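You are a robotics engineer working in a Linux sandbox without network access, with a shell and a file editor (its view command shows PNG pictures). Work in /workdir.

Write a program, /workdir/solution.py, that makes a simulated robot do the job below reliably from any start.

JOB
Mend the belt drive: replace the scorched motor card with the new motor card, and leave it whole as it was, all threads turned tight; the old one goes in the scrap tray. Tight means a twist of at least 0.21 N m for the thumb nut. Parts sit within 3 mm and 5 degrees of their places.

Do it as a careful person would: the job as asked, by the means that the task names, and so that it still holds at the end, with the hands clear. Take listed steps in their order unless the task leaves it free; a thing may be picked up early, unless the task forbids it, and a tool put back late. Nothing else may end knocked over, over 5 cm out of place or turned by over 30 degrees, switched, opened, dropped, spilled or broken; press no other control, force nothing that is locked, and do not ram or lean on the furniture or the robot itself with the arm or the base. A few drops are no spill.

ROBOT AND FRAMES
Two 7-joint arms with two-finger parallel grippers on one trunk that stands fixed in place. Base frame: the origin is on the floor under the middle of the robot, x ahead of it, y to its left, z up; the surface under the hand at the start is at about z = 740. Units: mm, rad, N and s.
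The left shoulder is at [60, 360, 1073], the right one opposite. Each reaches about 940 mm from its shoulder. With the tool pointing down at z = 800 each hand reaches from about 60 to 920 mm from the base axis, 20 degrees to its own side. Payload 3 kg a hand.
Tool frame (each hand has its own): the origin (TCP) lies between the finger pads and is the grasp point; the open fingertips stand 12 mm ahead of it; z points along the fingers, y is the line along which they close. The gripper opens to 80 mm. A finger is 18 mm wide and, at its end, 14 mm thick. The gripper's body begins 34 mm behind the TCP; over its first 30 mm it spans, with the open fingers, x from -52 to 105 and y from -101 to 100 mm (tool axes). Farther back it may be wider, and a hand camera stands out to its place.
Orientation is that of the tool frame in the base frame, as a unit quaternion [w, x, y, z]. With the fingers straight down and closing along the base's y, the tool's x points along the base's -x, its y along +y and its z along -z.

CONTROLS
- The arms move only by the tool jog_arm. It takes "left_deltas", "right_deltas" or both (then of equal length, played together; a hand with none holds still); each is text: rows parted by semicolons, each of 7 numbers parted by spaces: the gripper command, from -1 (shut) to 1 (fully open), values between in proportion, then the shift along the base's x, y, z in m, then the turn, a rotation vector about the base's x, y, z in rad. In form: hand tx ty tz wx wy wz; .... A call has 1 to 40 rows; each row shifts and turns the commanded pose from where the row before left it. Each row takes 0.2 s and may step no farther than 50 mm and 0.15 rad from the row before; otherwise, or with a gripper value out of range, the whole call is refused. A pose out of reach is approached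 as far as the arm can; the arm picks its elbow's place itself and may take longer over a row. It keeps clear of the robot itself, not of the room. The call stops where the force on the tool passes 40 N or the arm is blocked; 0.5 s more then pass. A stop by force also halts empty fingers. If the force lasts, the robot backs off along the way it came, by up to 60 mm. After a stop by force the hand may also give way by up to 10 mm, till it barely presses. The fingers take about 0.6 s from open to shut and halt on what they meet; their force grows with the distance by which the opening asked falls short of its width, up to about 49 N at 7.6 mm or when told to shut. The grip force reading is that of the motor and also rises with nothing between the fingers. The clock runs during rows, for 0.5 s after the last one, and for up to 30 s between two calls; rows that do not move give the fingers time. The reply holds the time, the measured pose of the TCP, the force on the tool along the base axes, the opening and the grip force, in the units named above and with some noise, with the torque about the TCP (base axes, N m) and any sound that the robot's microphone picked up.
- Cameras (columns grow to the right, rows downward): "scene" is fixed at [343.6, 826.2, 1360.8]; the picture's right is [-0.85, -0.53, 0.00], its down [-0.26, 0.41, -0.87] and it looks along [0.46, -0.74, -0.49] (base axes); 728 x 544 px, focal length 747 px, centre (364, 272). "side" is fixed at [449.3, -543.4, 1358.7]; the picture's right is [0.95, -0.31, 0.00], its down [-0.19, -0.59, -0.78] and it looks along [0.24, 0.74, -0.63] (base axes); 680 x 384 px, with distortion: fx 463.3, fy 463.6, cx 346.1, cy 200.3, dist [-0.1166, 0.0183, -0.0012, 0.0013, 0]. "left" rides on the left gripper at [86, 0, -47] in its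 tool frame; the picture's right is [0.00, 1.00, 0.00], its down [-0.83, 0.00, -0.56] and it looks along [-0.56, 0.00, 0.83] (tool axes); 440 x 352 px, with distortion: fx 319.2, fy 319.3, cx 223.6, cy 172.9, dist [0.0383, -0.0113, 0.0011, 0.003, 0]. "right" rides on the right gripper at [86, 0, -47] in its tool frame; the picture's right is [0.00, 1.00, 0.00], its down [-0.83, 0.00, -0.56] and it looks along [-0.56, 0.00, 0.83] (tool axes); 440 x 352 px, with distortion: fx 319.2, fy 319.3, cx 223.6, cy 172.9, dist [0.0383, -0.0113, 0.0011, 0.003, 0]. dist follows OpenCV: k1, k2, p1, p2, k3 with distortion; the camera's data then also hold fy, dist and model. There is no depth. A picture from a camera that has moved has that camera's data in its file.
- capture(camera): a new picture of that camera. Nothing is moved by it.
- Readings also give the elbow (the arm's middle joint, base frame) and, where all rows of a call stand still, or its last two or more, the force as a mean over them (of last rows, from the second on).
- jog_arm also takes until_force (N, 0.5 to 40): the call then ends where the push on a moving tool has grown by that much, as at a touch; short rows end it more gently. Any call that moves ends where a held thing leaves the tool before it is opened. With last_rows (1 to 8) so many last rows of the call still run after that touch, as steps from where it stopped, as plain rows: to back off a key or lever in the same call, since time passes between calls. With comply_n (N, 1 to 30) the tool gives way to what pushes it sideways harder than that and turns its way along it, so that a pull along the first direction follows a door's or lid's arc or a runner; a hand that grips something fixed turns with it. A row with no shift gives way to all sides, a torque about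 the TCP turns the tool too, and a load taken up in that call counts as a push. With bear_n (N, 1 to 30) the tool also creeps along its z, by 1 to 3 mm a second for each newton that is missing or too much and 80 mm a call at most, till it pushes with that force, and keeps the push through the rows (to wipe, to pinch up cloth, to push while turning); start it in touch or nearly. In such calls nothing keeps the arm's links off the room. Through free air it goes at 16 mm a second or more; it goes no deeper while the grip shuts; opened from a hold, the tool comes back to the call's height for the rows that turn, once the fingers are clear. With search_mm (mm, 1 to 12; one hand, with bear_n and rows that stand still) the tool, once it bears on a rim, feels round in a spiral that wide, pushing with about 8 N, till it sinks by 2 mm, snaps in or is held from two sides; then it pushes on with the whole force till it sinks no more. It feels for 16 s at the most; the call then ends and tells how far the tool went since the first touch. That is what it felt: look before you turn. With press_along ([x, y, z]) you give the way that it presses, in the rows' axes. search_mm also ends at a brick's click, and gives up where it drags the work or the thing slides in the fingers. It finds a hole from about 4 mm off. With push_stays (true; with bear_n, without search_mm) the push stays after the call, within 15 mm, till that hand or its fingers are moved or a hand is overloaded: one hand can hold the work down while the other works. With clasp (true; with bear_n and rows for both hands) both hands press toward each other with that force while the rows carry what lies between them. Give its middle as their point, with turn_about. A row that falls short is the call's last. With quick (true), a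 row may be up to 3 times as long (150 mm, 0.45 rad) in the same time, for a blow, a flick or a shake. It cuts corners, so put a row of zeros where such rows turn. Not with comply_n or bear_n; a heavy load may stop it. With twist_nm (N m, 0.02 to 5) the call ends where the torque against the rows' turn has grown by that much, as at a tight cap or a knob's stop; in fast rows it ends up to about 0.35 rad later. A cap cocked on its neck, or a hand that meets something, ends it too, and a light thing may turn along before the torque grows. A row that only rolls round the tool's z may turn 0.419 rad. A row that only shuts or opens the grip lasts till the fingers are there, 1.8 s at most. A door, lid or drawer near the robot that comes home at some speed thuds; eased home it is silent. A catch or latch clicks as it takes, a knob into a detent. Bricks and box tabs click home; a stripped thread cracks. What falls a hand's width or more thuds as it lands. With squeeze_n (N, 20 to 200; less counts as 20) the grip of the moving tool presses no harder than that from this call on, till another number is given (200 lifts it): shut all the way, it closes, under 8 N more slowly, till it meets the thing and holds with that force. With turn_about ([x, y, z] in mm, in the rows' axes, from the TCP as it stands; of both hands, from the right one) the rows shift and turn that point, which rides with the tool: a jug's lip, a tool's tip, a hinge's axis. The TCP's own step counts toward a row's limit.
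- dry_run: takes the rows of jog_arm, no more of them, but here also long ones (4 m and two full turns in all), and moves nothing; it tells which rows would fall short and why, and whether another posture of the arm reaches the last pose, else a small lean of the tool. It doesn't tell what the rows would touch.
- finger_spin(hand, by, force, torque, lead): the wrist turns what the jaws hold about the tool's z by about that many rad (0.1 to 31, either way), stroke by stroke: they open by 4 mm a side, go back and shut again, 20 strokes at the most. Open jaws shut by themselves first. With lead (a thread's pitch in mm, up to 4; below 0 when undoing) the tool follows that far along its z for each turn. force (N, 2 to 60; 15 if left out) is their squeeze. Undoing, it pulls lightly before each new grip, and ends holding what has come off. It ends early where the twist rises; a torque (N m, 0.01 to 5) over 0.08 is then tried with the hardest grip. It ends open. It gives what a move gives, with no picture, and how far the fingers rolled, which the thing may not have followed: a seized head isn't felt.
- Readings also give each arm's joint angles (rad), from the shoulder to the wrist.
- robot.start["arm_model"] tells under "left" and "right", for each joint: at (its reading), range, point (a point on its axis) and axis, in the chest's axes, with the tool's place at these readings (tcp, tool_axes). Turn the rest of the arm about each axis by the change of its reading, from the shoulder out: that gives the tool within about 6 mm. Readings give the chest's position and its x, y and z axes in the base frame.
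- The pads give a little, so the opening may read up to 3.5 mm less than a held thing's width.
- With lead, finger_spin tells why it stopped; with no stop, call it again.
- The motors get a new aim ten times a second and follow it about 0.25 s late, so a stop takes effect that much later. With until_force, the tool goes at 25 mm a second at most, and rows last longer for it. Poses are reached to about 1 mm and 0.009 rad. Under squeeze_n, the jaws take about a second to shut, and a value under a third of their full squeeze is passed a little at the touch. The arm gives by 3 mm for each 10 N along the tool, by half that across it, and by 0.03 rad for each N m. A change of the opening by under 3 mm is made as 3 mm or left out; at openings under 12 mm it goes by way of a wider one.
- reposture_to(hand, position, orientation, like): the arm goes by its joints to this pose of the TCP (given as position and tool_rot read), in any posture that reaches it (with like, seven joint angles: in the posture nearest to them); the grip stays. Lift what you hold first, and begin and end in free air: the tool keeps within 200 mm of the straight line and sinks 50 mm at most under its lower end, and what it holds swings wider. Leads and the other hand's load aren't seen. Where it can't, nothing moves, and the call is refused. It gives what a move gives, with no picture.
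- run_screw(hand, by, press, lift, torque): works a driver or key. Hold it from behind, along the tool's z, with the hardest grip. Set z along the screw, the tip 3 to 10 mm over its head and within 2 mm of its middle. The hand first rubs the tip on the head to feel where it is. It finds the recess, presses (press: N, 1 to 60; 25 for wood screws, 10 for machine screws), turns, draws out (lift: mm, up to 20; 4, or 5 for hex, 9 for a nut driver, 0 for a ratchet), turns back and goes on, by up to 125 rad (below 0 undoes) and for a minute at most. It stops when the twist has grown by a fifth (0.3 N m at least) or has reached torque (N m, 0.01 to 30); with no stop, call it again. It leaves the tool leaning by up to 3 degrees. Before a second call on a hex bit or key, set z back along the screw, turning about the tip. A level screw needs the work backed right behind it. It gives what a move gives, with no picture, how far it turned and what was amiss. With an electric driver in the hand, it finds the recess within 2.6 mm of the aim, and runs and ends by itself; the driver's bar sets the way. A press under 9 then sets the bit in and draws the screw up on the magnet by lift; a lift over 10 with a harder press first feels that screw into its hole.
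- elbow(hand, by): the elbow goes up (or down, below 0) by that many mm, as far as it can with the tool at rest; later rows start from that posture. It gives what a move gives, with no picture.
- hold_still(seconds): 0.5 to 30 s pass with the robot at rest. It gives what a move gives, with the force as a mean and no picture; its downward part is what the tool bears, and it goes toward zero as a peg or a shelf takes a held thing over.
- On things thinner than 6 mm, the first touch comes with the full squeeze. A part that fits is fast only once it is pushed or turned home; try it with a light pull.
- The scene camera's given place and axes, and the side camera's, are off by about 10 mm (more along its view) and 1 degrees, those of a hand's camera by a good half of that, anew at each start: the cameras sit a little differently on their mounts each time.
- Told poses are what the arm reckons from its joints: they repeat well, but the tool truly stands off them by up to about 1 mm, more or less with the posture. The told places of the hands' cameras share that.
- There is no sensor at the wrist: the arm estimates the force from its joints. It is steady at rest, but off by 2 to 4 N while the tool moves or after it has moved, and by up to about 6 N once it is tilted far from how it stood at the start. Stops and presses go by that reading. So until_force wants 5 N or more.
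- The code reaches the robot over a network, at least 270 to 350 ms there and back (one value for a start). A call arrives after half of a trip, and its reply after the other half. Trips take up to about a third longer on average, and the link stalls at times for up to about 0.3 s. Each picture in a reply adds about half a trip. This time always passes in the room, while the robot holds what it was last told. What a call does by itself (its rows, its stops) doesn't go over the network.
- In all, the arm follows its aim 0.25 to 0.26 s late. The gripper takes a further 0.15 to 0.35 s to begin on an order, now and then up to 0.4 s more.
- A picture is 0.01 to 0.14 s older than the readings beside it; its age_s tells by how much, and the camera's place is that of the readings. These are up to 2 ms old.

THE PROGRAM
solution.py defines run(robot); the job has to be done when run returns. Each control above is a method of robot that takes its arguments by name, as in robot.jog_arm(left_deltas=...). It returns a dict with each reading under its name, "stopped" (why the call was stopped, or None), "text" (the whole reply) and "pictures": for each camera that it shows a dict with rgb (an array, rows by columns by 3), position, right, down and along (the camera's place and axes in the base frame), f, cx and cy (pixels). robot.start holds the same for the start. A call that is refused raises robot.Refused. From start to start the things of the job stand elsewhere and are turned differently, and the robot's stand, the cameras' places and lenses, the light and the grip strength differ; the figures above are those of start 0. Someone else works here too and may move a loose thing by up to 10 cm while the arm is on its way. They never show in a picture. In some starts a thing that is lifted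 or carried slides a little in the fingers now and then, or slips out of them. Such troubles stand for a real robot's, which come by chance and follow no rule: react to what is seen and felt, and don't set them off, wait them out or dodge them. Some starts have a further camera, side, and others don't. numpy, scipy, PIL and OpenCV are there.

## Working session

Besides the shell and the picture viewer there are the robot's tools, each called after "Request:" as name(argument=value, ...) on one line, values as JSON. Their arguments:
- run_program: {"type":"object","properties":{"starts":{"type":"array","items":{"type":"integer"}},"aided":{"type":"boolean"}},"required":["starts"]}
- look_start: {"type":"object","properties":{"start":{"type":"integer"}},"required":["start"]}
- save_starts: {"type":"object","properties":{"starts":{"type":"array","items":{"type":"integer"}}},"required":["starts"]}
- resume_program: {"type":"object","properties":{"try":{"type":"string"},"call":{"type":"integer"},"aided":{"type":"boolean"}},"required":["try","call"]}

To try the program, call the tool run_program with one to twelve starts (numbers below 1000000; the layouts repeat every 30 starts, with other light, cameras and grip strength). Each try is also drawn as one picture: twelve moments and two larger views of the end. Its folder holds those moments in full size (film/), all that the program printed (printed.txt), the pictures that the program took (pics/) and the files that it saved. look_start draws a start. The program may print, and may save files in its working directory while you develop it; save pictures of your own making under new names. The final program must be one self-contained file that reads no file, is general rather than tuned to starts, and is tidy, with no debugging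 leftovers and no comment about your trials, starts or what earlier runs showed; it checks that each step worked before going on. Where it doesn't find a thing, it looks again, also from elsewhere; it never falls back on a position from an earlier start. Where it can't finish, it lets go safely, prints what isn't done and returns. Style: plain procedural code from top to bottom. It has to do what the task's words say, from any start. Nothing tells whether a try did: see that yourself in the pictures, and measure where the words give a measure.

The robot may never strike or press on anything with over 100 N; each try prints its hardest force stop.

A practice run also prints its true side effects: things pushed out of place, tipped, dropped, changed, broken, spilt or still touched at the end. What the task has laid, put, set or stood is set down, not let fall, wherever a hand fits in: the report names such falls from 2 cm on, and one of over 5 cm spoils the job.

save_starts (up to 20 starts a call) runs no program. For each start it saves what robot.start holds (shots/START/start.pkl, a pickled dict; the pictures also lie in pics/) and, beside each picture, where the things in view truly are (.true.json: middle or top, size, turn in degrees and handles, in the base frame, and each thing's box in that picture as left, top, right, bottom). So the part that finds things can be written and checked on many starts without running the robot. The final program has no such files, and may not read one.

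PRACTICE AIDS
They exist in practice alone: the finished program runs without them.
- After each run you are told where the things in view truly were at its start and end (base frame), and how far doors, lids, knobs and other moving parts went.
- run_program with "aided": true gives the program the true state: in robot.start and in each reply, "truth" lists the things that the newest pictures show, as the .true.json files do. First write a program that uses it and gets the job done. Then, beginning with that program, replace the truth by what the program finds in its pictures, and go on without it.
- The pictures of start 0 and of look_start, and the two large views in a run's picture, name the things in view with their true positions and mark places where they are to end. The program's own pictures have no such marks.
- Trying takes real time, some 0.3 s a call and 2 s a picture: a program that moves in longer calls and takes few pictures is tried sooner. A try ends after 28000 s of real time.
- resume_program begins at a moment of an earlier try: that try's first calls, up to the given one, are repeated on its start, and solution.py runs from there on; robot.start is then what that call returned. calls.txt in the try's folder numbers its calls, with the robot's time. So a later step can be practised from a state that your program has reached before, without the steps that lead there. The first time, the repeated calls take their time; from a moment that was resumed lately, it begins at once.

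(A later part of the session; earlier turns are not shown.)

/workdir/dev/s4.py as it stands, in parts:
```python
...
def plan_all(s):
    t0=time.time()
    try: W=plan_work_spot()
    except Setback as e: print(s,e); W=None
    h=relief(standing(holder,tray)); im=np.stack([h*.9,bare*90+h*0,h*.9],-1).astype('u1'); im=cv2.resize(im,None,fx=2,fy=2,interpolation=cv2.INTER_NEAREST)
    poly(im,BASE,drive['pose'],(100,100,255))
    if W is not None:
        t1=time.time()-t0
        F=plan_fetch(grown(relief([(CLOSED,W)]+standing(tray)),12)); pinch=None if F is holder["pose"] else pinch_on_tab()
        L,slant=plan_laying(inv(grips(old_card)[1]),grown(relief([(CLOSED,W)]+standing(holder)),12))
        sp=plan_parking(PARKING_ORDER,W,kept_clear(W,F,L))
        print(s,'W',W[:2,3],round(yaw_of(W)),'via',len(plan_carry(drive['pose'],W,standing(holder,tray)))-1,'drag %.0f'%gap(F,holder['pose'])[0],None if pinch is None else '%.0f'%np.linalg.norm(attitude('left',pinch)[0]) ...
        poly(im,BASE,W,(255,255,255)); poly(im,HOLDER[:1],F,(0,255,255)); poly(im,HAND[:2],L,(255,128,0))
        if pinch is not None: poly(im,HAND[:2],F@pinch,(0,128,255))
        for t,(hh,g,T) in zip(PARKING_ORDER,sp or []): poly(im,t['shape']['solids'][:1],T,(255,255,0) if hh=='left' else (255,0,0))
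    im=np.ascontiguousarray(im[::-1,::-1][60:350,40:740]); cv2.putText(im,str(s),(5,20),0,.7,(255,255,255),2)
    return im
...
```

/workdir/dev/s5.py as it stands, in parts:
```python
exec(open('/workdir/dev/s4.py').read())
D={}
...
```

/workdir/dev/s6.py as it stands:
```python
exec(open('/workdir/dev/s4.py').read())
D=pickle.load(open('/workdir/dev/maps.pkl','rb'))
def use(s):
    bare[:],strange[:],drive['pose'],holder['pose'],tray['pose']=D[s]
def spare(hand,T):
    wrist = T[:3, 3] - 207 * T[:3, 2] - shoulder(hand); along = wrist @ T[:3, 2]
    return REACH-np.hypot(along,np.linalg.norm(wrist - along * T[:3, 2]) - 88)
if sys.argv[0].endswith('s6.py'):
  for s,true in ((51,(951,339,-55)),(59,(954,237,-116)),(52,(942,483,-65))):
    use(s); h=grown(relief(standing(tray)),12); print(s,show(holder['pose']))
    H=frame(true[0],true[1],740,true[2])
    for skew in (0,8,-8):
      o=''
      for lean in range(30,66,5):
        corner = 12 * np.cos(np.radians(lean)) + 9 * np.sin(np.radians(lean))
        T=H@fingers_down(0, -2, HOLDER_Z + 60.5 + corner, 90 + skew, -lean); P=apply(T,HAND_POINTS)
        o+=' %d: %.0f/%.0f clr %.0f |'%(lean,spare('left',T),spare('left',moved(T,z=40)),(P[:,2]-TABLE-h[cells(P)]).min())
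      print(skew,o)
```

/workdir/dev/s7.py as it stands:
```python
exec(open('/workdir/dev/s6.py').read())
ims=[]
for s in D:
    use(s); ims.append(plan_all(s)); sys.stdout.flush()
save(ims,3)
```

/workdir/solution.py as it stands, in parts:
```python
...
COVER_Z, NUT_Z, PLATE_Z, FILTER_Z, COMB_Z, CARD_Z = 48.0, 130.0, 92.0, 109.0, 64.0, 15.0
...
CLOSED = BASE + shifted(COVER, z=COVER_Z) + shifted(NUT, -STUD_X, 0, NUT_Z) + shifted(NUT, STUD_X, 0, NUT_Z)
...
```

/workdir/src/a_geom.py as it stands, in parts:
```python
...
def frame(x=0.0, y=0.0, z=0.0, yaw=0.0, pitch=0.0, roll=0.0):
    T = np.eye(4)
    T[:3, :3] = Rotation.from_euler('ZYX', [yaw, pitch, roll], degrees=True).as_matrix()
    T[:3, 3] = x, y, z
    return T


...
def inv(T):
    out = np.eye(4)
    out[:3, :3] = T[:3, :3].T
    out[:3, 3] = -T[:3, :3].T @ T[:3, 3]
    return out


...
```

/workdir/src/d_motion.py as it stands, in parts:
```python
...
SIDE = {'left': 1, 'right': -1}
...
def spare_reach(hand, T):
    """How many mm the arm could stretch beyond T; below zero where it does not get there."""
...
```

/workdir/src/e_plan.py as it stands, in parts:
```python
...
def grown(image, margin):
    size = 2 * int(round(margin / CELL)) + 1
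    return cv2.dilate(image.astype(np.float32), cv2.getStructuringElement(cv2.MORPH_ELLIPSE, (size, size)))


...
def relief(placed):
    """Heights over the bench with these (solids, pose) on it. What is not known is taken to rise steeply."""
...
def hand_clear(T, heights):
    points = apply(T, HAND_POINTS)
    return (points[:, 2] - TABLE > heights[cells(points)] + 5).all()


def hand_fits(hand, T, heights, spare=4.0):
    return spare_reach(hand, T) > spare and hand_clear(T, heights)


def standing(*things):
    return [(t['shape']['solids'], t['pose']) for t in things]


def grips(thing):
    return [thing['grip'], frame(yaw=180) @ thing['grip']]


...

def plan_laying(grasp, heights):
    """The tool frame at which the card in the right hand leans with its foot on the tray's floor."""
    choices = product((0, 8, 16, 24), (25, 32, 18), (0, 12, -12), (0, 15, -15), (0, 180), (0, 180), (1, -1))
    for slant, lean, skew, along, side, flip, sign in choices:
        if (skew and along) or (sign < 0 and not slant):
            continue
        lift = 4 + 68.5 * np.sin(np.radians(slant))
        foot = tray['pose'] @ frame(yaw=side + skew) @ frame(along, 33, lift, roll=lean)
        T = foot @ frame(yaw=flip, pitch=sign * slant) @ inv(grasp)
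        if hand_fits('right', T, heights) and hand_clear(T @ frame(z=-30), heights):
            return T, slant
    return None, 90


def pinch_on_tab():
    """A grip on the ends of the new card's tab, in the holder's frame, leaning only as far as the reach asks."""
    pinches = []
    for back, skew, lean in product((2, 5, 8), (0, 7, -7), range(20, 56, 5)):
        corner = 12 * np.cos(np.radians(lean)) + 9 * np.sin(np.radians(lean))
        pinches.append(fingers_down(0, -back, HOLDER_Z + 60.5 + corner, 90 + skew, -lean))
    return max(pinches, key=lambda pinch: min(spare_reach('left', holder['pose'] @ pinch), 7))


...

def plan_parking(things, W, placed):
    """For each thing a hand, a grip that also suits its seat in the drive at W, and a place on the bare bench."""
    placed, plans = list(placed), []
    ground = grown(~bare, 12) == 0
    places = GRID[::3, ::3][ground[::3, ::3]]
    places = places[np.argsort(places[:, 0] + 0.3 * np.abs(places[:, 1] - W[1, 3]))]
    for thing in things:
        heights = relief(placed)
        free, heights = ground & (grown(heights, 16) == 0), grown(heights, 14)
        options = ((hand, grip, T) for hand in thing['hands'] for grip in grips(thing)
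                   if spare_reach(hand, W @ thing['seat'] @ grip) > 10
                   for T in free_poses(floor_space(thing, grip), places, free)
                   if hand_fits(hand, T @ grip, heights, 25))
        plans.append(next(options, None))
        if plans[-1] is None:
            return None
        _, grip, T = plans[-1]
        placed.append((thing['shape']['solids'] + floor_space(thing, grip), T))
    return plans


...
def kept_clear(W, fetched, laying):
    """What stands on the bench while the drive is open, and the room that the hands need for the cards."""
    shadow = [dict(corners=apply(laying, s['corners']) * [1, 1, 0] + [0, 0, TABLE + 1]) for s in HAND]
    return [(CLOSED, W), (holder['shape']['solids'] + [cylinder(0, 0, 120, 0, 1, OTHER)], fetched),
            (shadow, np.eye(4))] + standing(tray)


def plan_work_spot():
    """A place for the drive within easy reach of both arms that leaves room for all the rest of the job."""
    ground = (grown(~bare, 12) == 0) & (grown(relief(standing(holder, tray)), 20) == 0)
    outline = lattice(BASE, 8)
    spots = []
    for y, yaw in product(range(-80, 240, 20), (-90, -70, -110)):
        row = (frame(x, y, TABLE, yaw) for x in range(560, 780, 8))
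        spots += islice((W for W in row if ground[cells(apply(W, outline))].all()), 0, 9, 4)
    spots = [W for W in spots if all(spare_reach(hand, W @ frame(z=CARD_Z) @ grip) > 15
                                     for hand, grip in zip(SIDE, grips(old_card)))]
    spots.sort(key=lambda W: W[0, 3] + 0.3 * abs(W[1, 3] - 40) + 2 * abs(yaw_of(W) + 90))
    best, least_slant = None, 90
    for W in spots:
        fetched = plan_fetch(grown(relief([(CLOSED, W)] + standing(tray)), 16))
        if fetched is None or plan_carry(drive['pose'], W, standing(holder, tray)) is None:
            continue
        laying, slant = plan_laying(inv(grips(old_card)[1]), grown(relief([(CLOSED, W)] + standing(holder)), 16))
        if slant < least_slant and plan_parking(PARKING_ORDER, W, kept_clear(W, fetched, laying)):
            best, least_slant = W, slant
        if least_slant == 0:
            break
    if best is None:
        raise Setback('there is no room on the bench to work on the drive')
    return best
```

View /workdir/v/a.png

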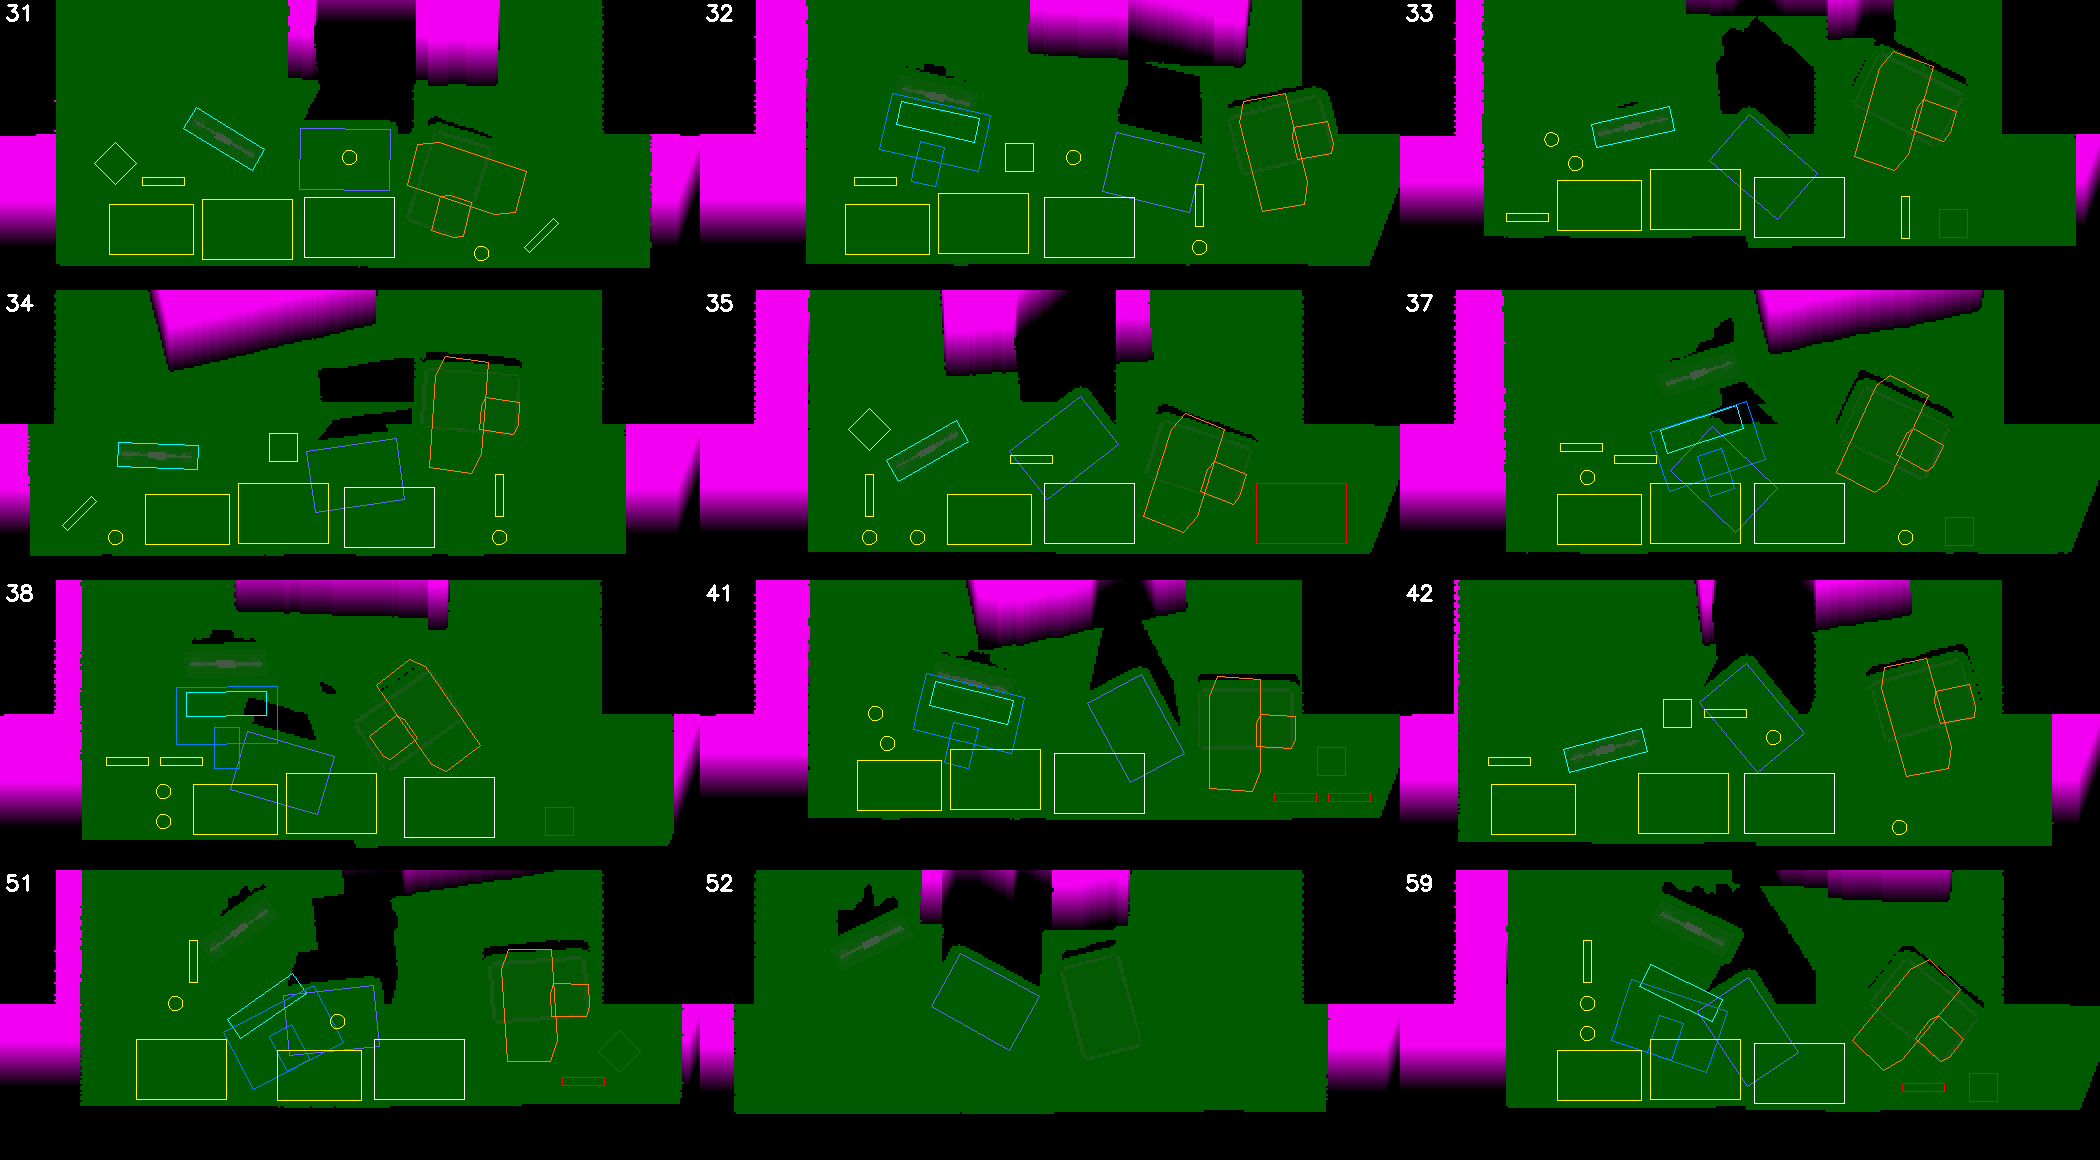

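```bash
cd /workdir; python - <<'E'
p='src/e_plan.py'; s=open(p).read()
a=s.index('def plan_laying'); b=s.index('def pinch_on_tab')
s=s[:a]+'''def plan_laying(hand, grasp, heights):
    """The tool frame at which the held card leans with its foot on the tray's floor, and how far it slants."""
    choices = product((0, 8, 16, 24), (25, 32, 18), (0, 12, -12), (0, 15, -15), (0, 180), (0, 180), (1, -1))
    for slant, lean, skew, along, side, flip, sign in choices:
        if (skew and along) or (sign < 0 and not slant):
            continue
        lift = 4 + 68.5 * np.sin(np.radians(slant))
        foot = tray['pose'] @ frame(yaw=side + skew) @ frame(along, 33, lift, roll=lean)
        T = foot @ frame(yaw=flip, pitch=sign * slant) @ inv(grasp)
        if hand_fits(hand, T, heights) and hand_clear(T @ frame(z=-30), heights):
            return T, slant
    return None, 90


def plan_scrapping(W):
    """The hand and grip that take the old card from the drive at W to the tray, with the laying and its slant."""
    heights = grown(relief([(CLOSED, W)] + standing(holder)), 16)
    plans = [(hand, grip, *plan_laying(hand, inv(grip), heights)) for hand, grip in zip(SIDE, grips(old_card))
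             if spare_reach(hand, W @ old_card['seat'] @ grip) > 15]
    return min(plans, key=lambda plan: plan[3])


'''+s[b:]
s=s.replace('''def plan_parking(things, W, placed):''','''def plan_parking(things, W, placed, margin=16):''')
s=s.replace("ground & (grown(heights, 16) == 0)","ground & (grown(heights, margin) == 0)")
s=s.replace('''    spots = [W for W in spots if all(spare_reach(hand, W @ frame(z=CARD_Z) @ grip) > 15
                                     for hand, grip in zip(SIDE, grips(old_card)))]
''','''    spots = [W for W in spots if all(spare_reach('left', W @ t['seat'] @ t['grip']) > 15 for t in nuts + [new_card])]
''')
s=s.replace("range(-80, 240, 20)","range(-80, 300, 20)")
s=s.replace("laying, slant = plan_laying(inv(grips(old_card)[1]), grown(relief([(CLOSED, W)] + standing(holder)), 16))","laying, slant = plan_scrapping(W)[2:]")
s=s.replace("within easy reach of both arms that","within easy reach that")
open(p,'w').write(s)
p='dev/s4.py'; s=open(p).read()
s=s.replace("L,slant=plan_laying(inv(grips(old_card)[1]),grown(relief([(CLOSED,W)]+standing(holder)),12))","lh,_,L,slant=plan_scrapping(W)")
s=s.replace("sp=plan_parking(PARKING_ORDER,W,kept_clear(W,F,L))","sp32=plan_parking(PARKING_ORDER,W,kept_clear(W,F,L),32); sp=sp32 or plan_parking(PARKING_ORDER,W,kept_clear(W,F,L))")
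s=s.replace("'slant',slant,","'slant',slant,lh,bool(sp32),''.join(p[0][0] for p in sp or []),")
open(p,'w').write(s)
E
timeout 400 python dev/s7.py; grep -h "stopped\|STOP" runs/009_start0/*.txt runs/008_start0/*.txt | head -8; cat dev/e6.py | head -40
```

```text
31 W [624. 120.] -90 via 0 drag 0 None slant 0 left True llllllr 3.7s
32 W [624.  40.] -90 via 0 drag 50 20 slant 0 right True llllllr 1.9s
33 W [664.  20.] -90 via 0 drag 0 None slant 0 right False llllllr 3.2s
34 W [624.  40.] -90 via 0 drag 0 None slant 0 right True llllllr 2.0s
35 W [632.  40.] -90 via 0 drag 0 None slant 0 left False rllllll 2.4s
37 W [632.  20.] -90 via 0 drag 110 30 slant 0 right True llllllr 2.9s
38 W [624. -80.] -90 via 1 drag 80 20 slant 8 right True llllllr 30.8s
41 W [672.  20.] -90 via 0 drag 40 20 slant 0 right False llllrrr 4.0s
42 W [632.  40.] -90 via 0 drag 0 None slant 0 right False lllllll 2.1s
51 W [680. -20.] -90 via 0 drag 160 55 slant 0 right False lllllrr 7.2s
52 W [672. 220.] -90 via 0 drag 120 40 slant 0 left False lllllll 5.5s
59 W [672.  20.] -90 via 0 drag 130 55 slant 0 right False lllllrr 2.8s
card 2 0 0 t=450.2/158 [740.2, 176.0, 890.7] e [0. 0. 0.] [0. 0. 0.] F [-1.3, -1.5, -0.5] T [0.02, -0.12, 0.13] w 9.5 ff 48.9 j7 -0.77 ["stopped in row 1 (left hand): the force on the tool changed by as much as was asked; the commanded pose now lies on the row's line"]
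card 0 -3.5 0 t=467.6/185 [735.7, 176.5, 873.8] e [0. 0. 0.] [0. 0. 0.] F [-2.7, 1.2, -2.4] T [-0.05, -0.19, 0.15] w 9.5 ff 49.0 j7 -0.75 ["stopped in row 2 (left hand): the force on the tool changed by as much as was asked; the commanded pose now lies on the row's line"]
card 0 0 2.5 t=472.3/192 [739.3, 178.7, 874.2] e [0. 0. 0.] [0. 0. 0.] F [0.2, 0.6, -0.7] T [0.0, 0.07, 0.15] w 9.5 ff 49.0 j7 -0.72 ["stopped in row 1 (left hand): the force on the tool changed by as much as was asked; the commanded pose now lies on the row's line"]
card touch t=479.2/204 [739.3, 178.1, 827.5] e [0. 0. 0.] [0. 0. 0.] F [-0.7, 1.0, -2.8] T [-0.09, -0.1, 0.2] w 9.5 ff 49.2 j7 -0.75 ["stopped in row 2 (left hand): the force on the tool changed by as much as was asked; the commanded pose now lies on the row's line"]
comb in t=530.6/262 [711.6, 211.1, 832.7] e [0. 0. 0.] [0. 0. 0.] F [-1.6, -0.3, -0.5] T [-0.02, -0.33, 0.03] w 13.2 ff 40.4 j7 -1.91 ["stopped in row 1 (left hand): the force on the tool changed by as much as was asked; the commanded pose now lies on the row's line"]
deeper t=538.6/274 [712.1, 212.7, 824.7] e [0. 0. 0.] [0. 0. 0.] F [-2.7, 1.6, -2.9] T [-0.26, -0.42, -0.13] w 16.5 ff 0.6 j7 -1.90 ["stopped in row 1 (left hand): the force on the tool changed by as much as was asked; the commanded pose now lies on the row's line"]
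plate 1 0 t=557.0/293 [739.9, 177.3, 898.6] e [0. 0. 0.] [0. 0. 0.] F [-1.0, 0.1, -5.4] T [-0.13, -0.12, 0.09] w 49.7 ff 49.2 j7 -0.88 ["stopped in row 1 (left hand): the force on the tool changed by as much as was asked; the commanded pose now lies on the row's line"]
plate 0 2 t=566.7/308 [741.0, 178.8, 898.0] e [0. 0. 0.] [0. 0. 0.] F [-3.1, 1.6, -2.4] T [-0.06, -0.27, 0.1] w 49.7 ff 48.4 j7 -0.88 ["stopped in row 1 (left hand): the force on the tool changed by as much as was asked; the commanded pose now lies on the row's line"]
def run(robot):
    init(robot,grip=(-1,1))
    h='left'; yaw=-71.3; D=frame([739.4,177.9],yaw)
    move(h,D(0,0,902),down(yaw,10))
    move(h,D(0,0,815),until_force=6,tag='card touch'); showtruth(snap(h,'k_touch'),'scorched')
    for k in range(8):
        r=shift(h,[0,0,-2],wait=2,tag='push')
        if 'click' in r['text']: break
    showtruth(snap(h,'k_home'),'scorched','chassis')
    p=pose(h)[0]; move(h,p); move(h,p+[0,0,20],step=4,tag='pull'); 
    move(h,D(0,0,815),until_force=6,tag='card touch'); grip(h,16); showtruth(snap(h,'k_rel'),'scorched')
    move(h,D(0,0,865),step=15); grip(h,0); move(h,D(0,0,865),down(yaw,0))
    move(h,D(0,0,830),until_force=6,tag='tip touch')
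    move(h,D(0,0,815),until_force=25,tag='press'); showtruth(snap(h,'k_pressed'),'scorched','chassis'); 
    move(h,D(0,0,865),step=15); move(h,D(0,0,865),down(yaw,10),grip=gv(16),wait=3)
    move(h,D(0,0,822),until_force=6); grip(h,0); move(h,D(0,0,840),step=4,tag='pull'); move(h,D(0,0,930),step=10)
    # tray
    Y=frame([757,-99],-90)
    C=Rot.from_euler('z',-90,degrees=True).as_matrix()@Rot.from_euler('x',30,degrees=True).as_matrix()
    R=C@down(0,10); p=Y(0,30,744)+C@[0,0,67]
    move(h,p+[0,0,130],R); move(h,p+[0,0,25]); snap('side','t_sd')
    move(h,p-[0,0,5],until_force=6,tag='tray touch'); showtruth(snap(h,'t_touch'),'scorched','tray')
    for w in (25,40,55,70,80): grip(h,w); showtruth(snap(h,'t_%d'%w),'scorched')
    snap('side','t_sd2')
    q=pose(h)[0]; move(h,q+[-20,0,-3],step=4,until_force=8); showtruth(snap(h,'t_away'),'scorched','tray')
    move(h,q+[-20,0,150]); showtruth(snap(h,'t_up'),'scorched','tray')
    H=frame([836,451],-102)
    move(h,H(0,0,930)+[-40,0,0],down(-102,10),grip=gv(24)); move(h,H(0,0,880)); snap(h,'h_above')
    move(h,H(0,0,812),until_force=6); grip(h,0); snap(h,'h_grip')
    for k in range(4): shift(h,[0,0,3],wait=2,tag='pull')
    shift(h,[0,0,30],step=10); showtruth(snap(h,'h_up'),'motor card','holder')
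```

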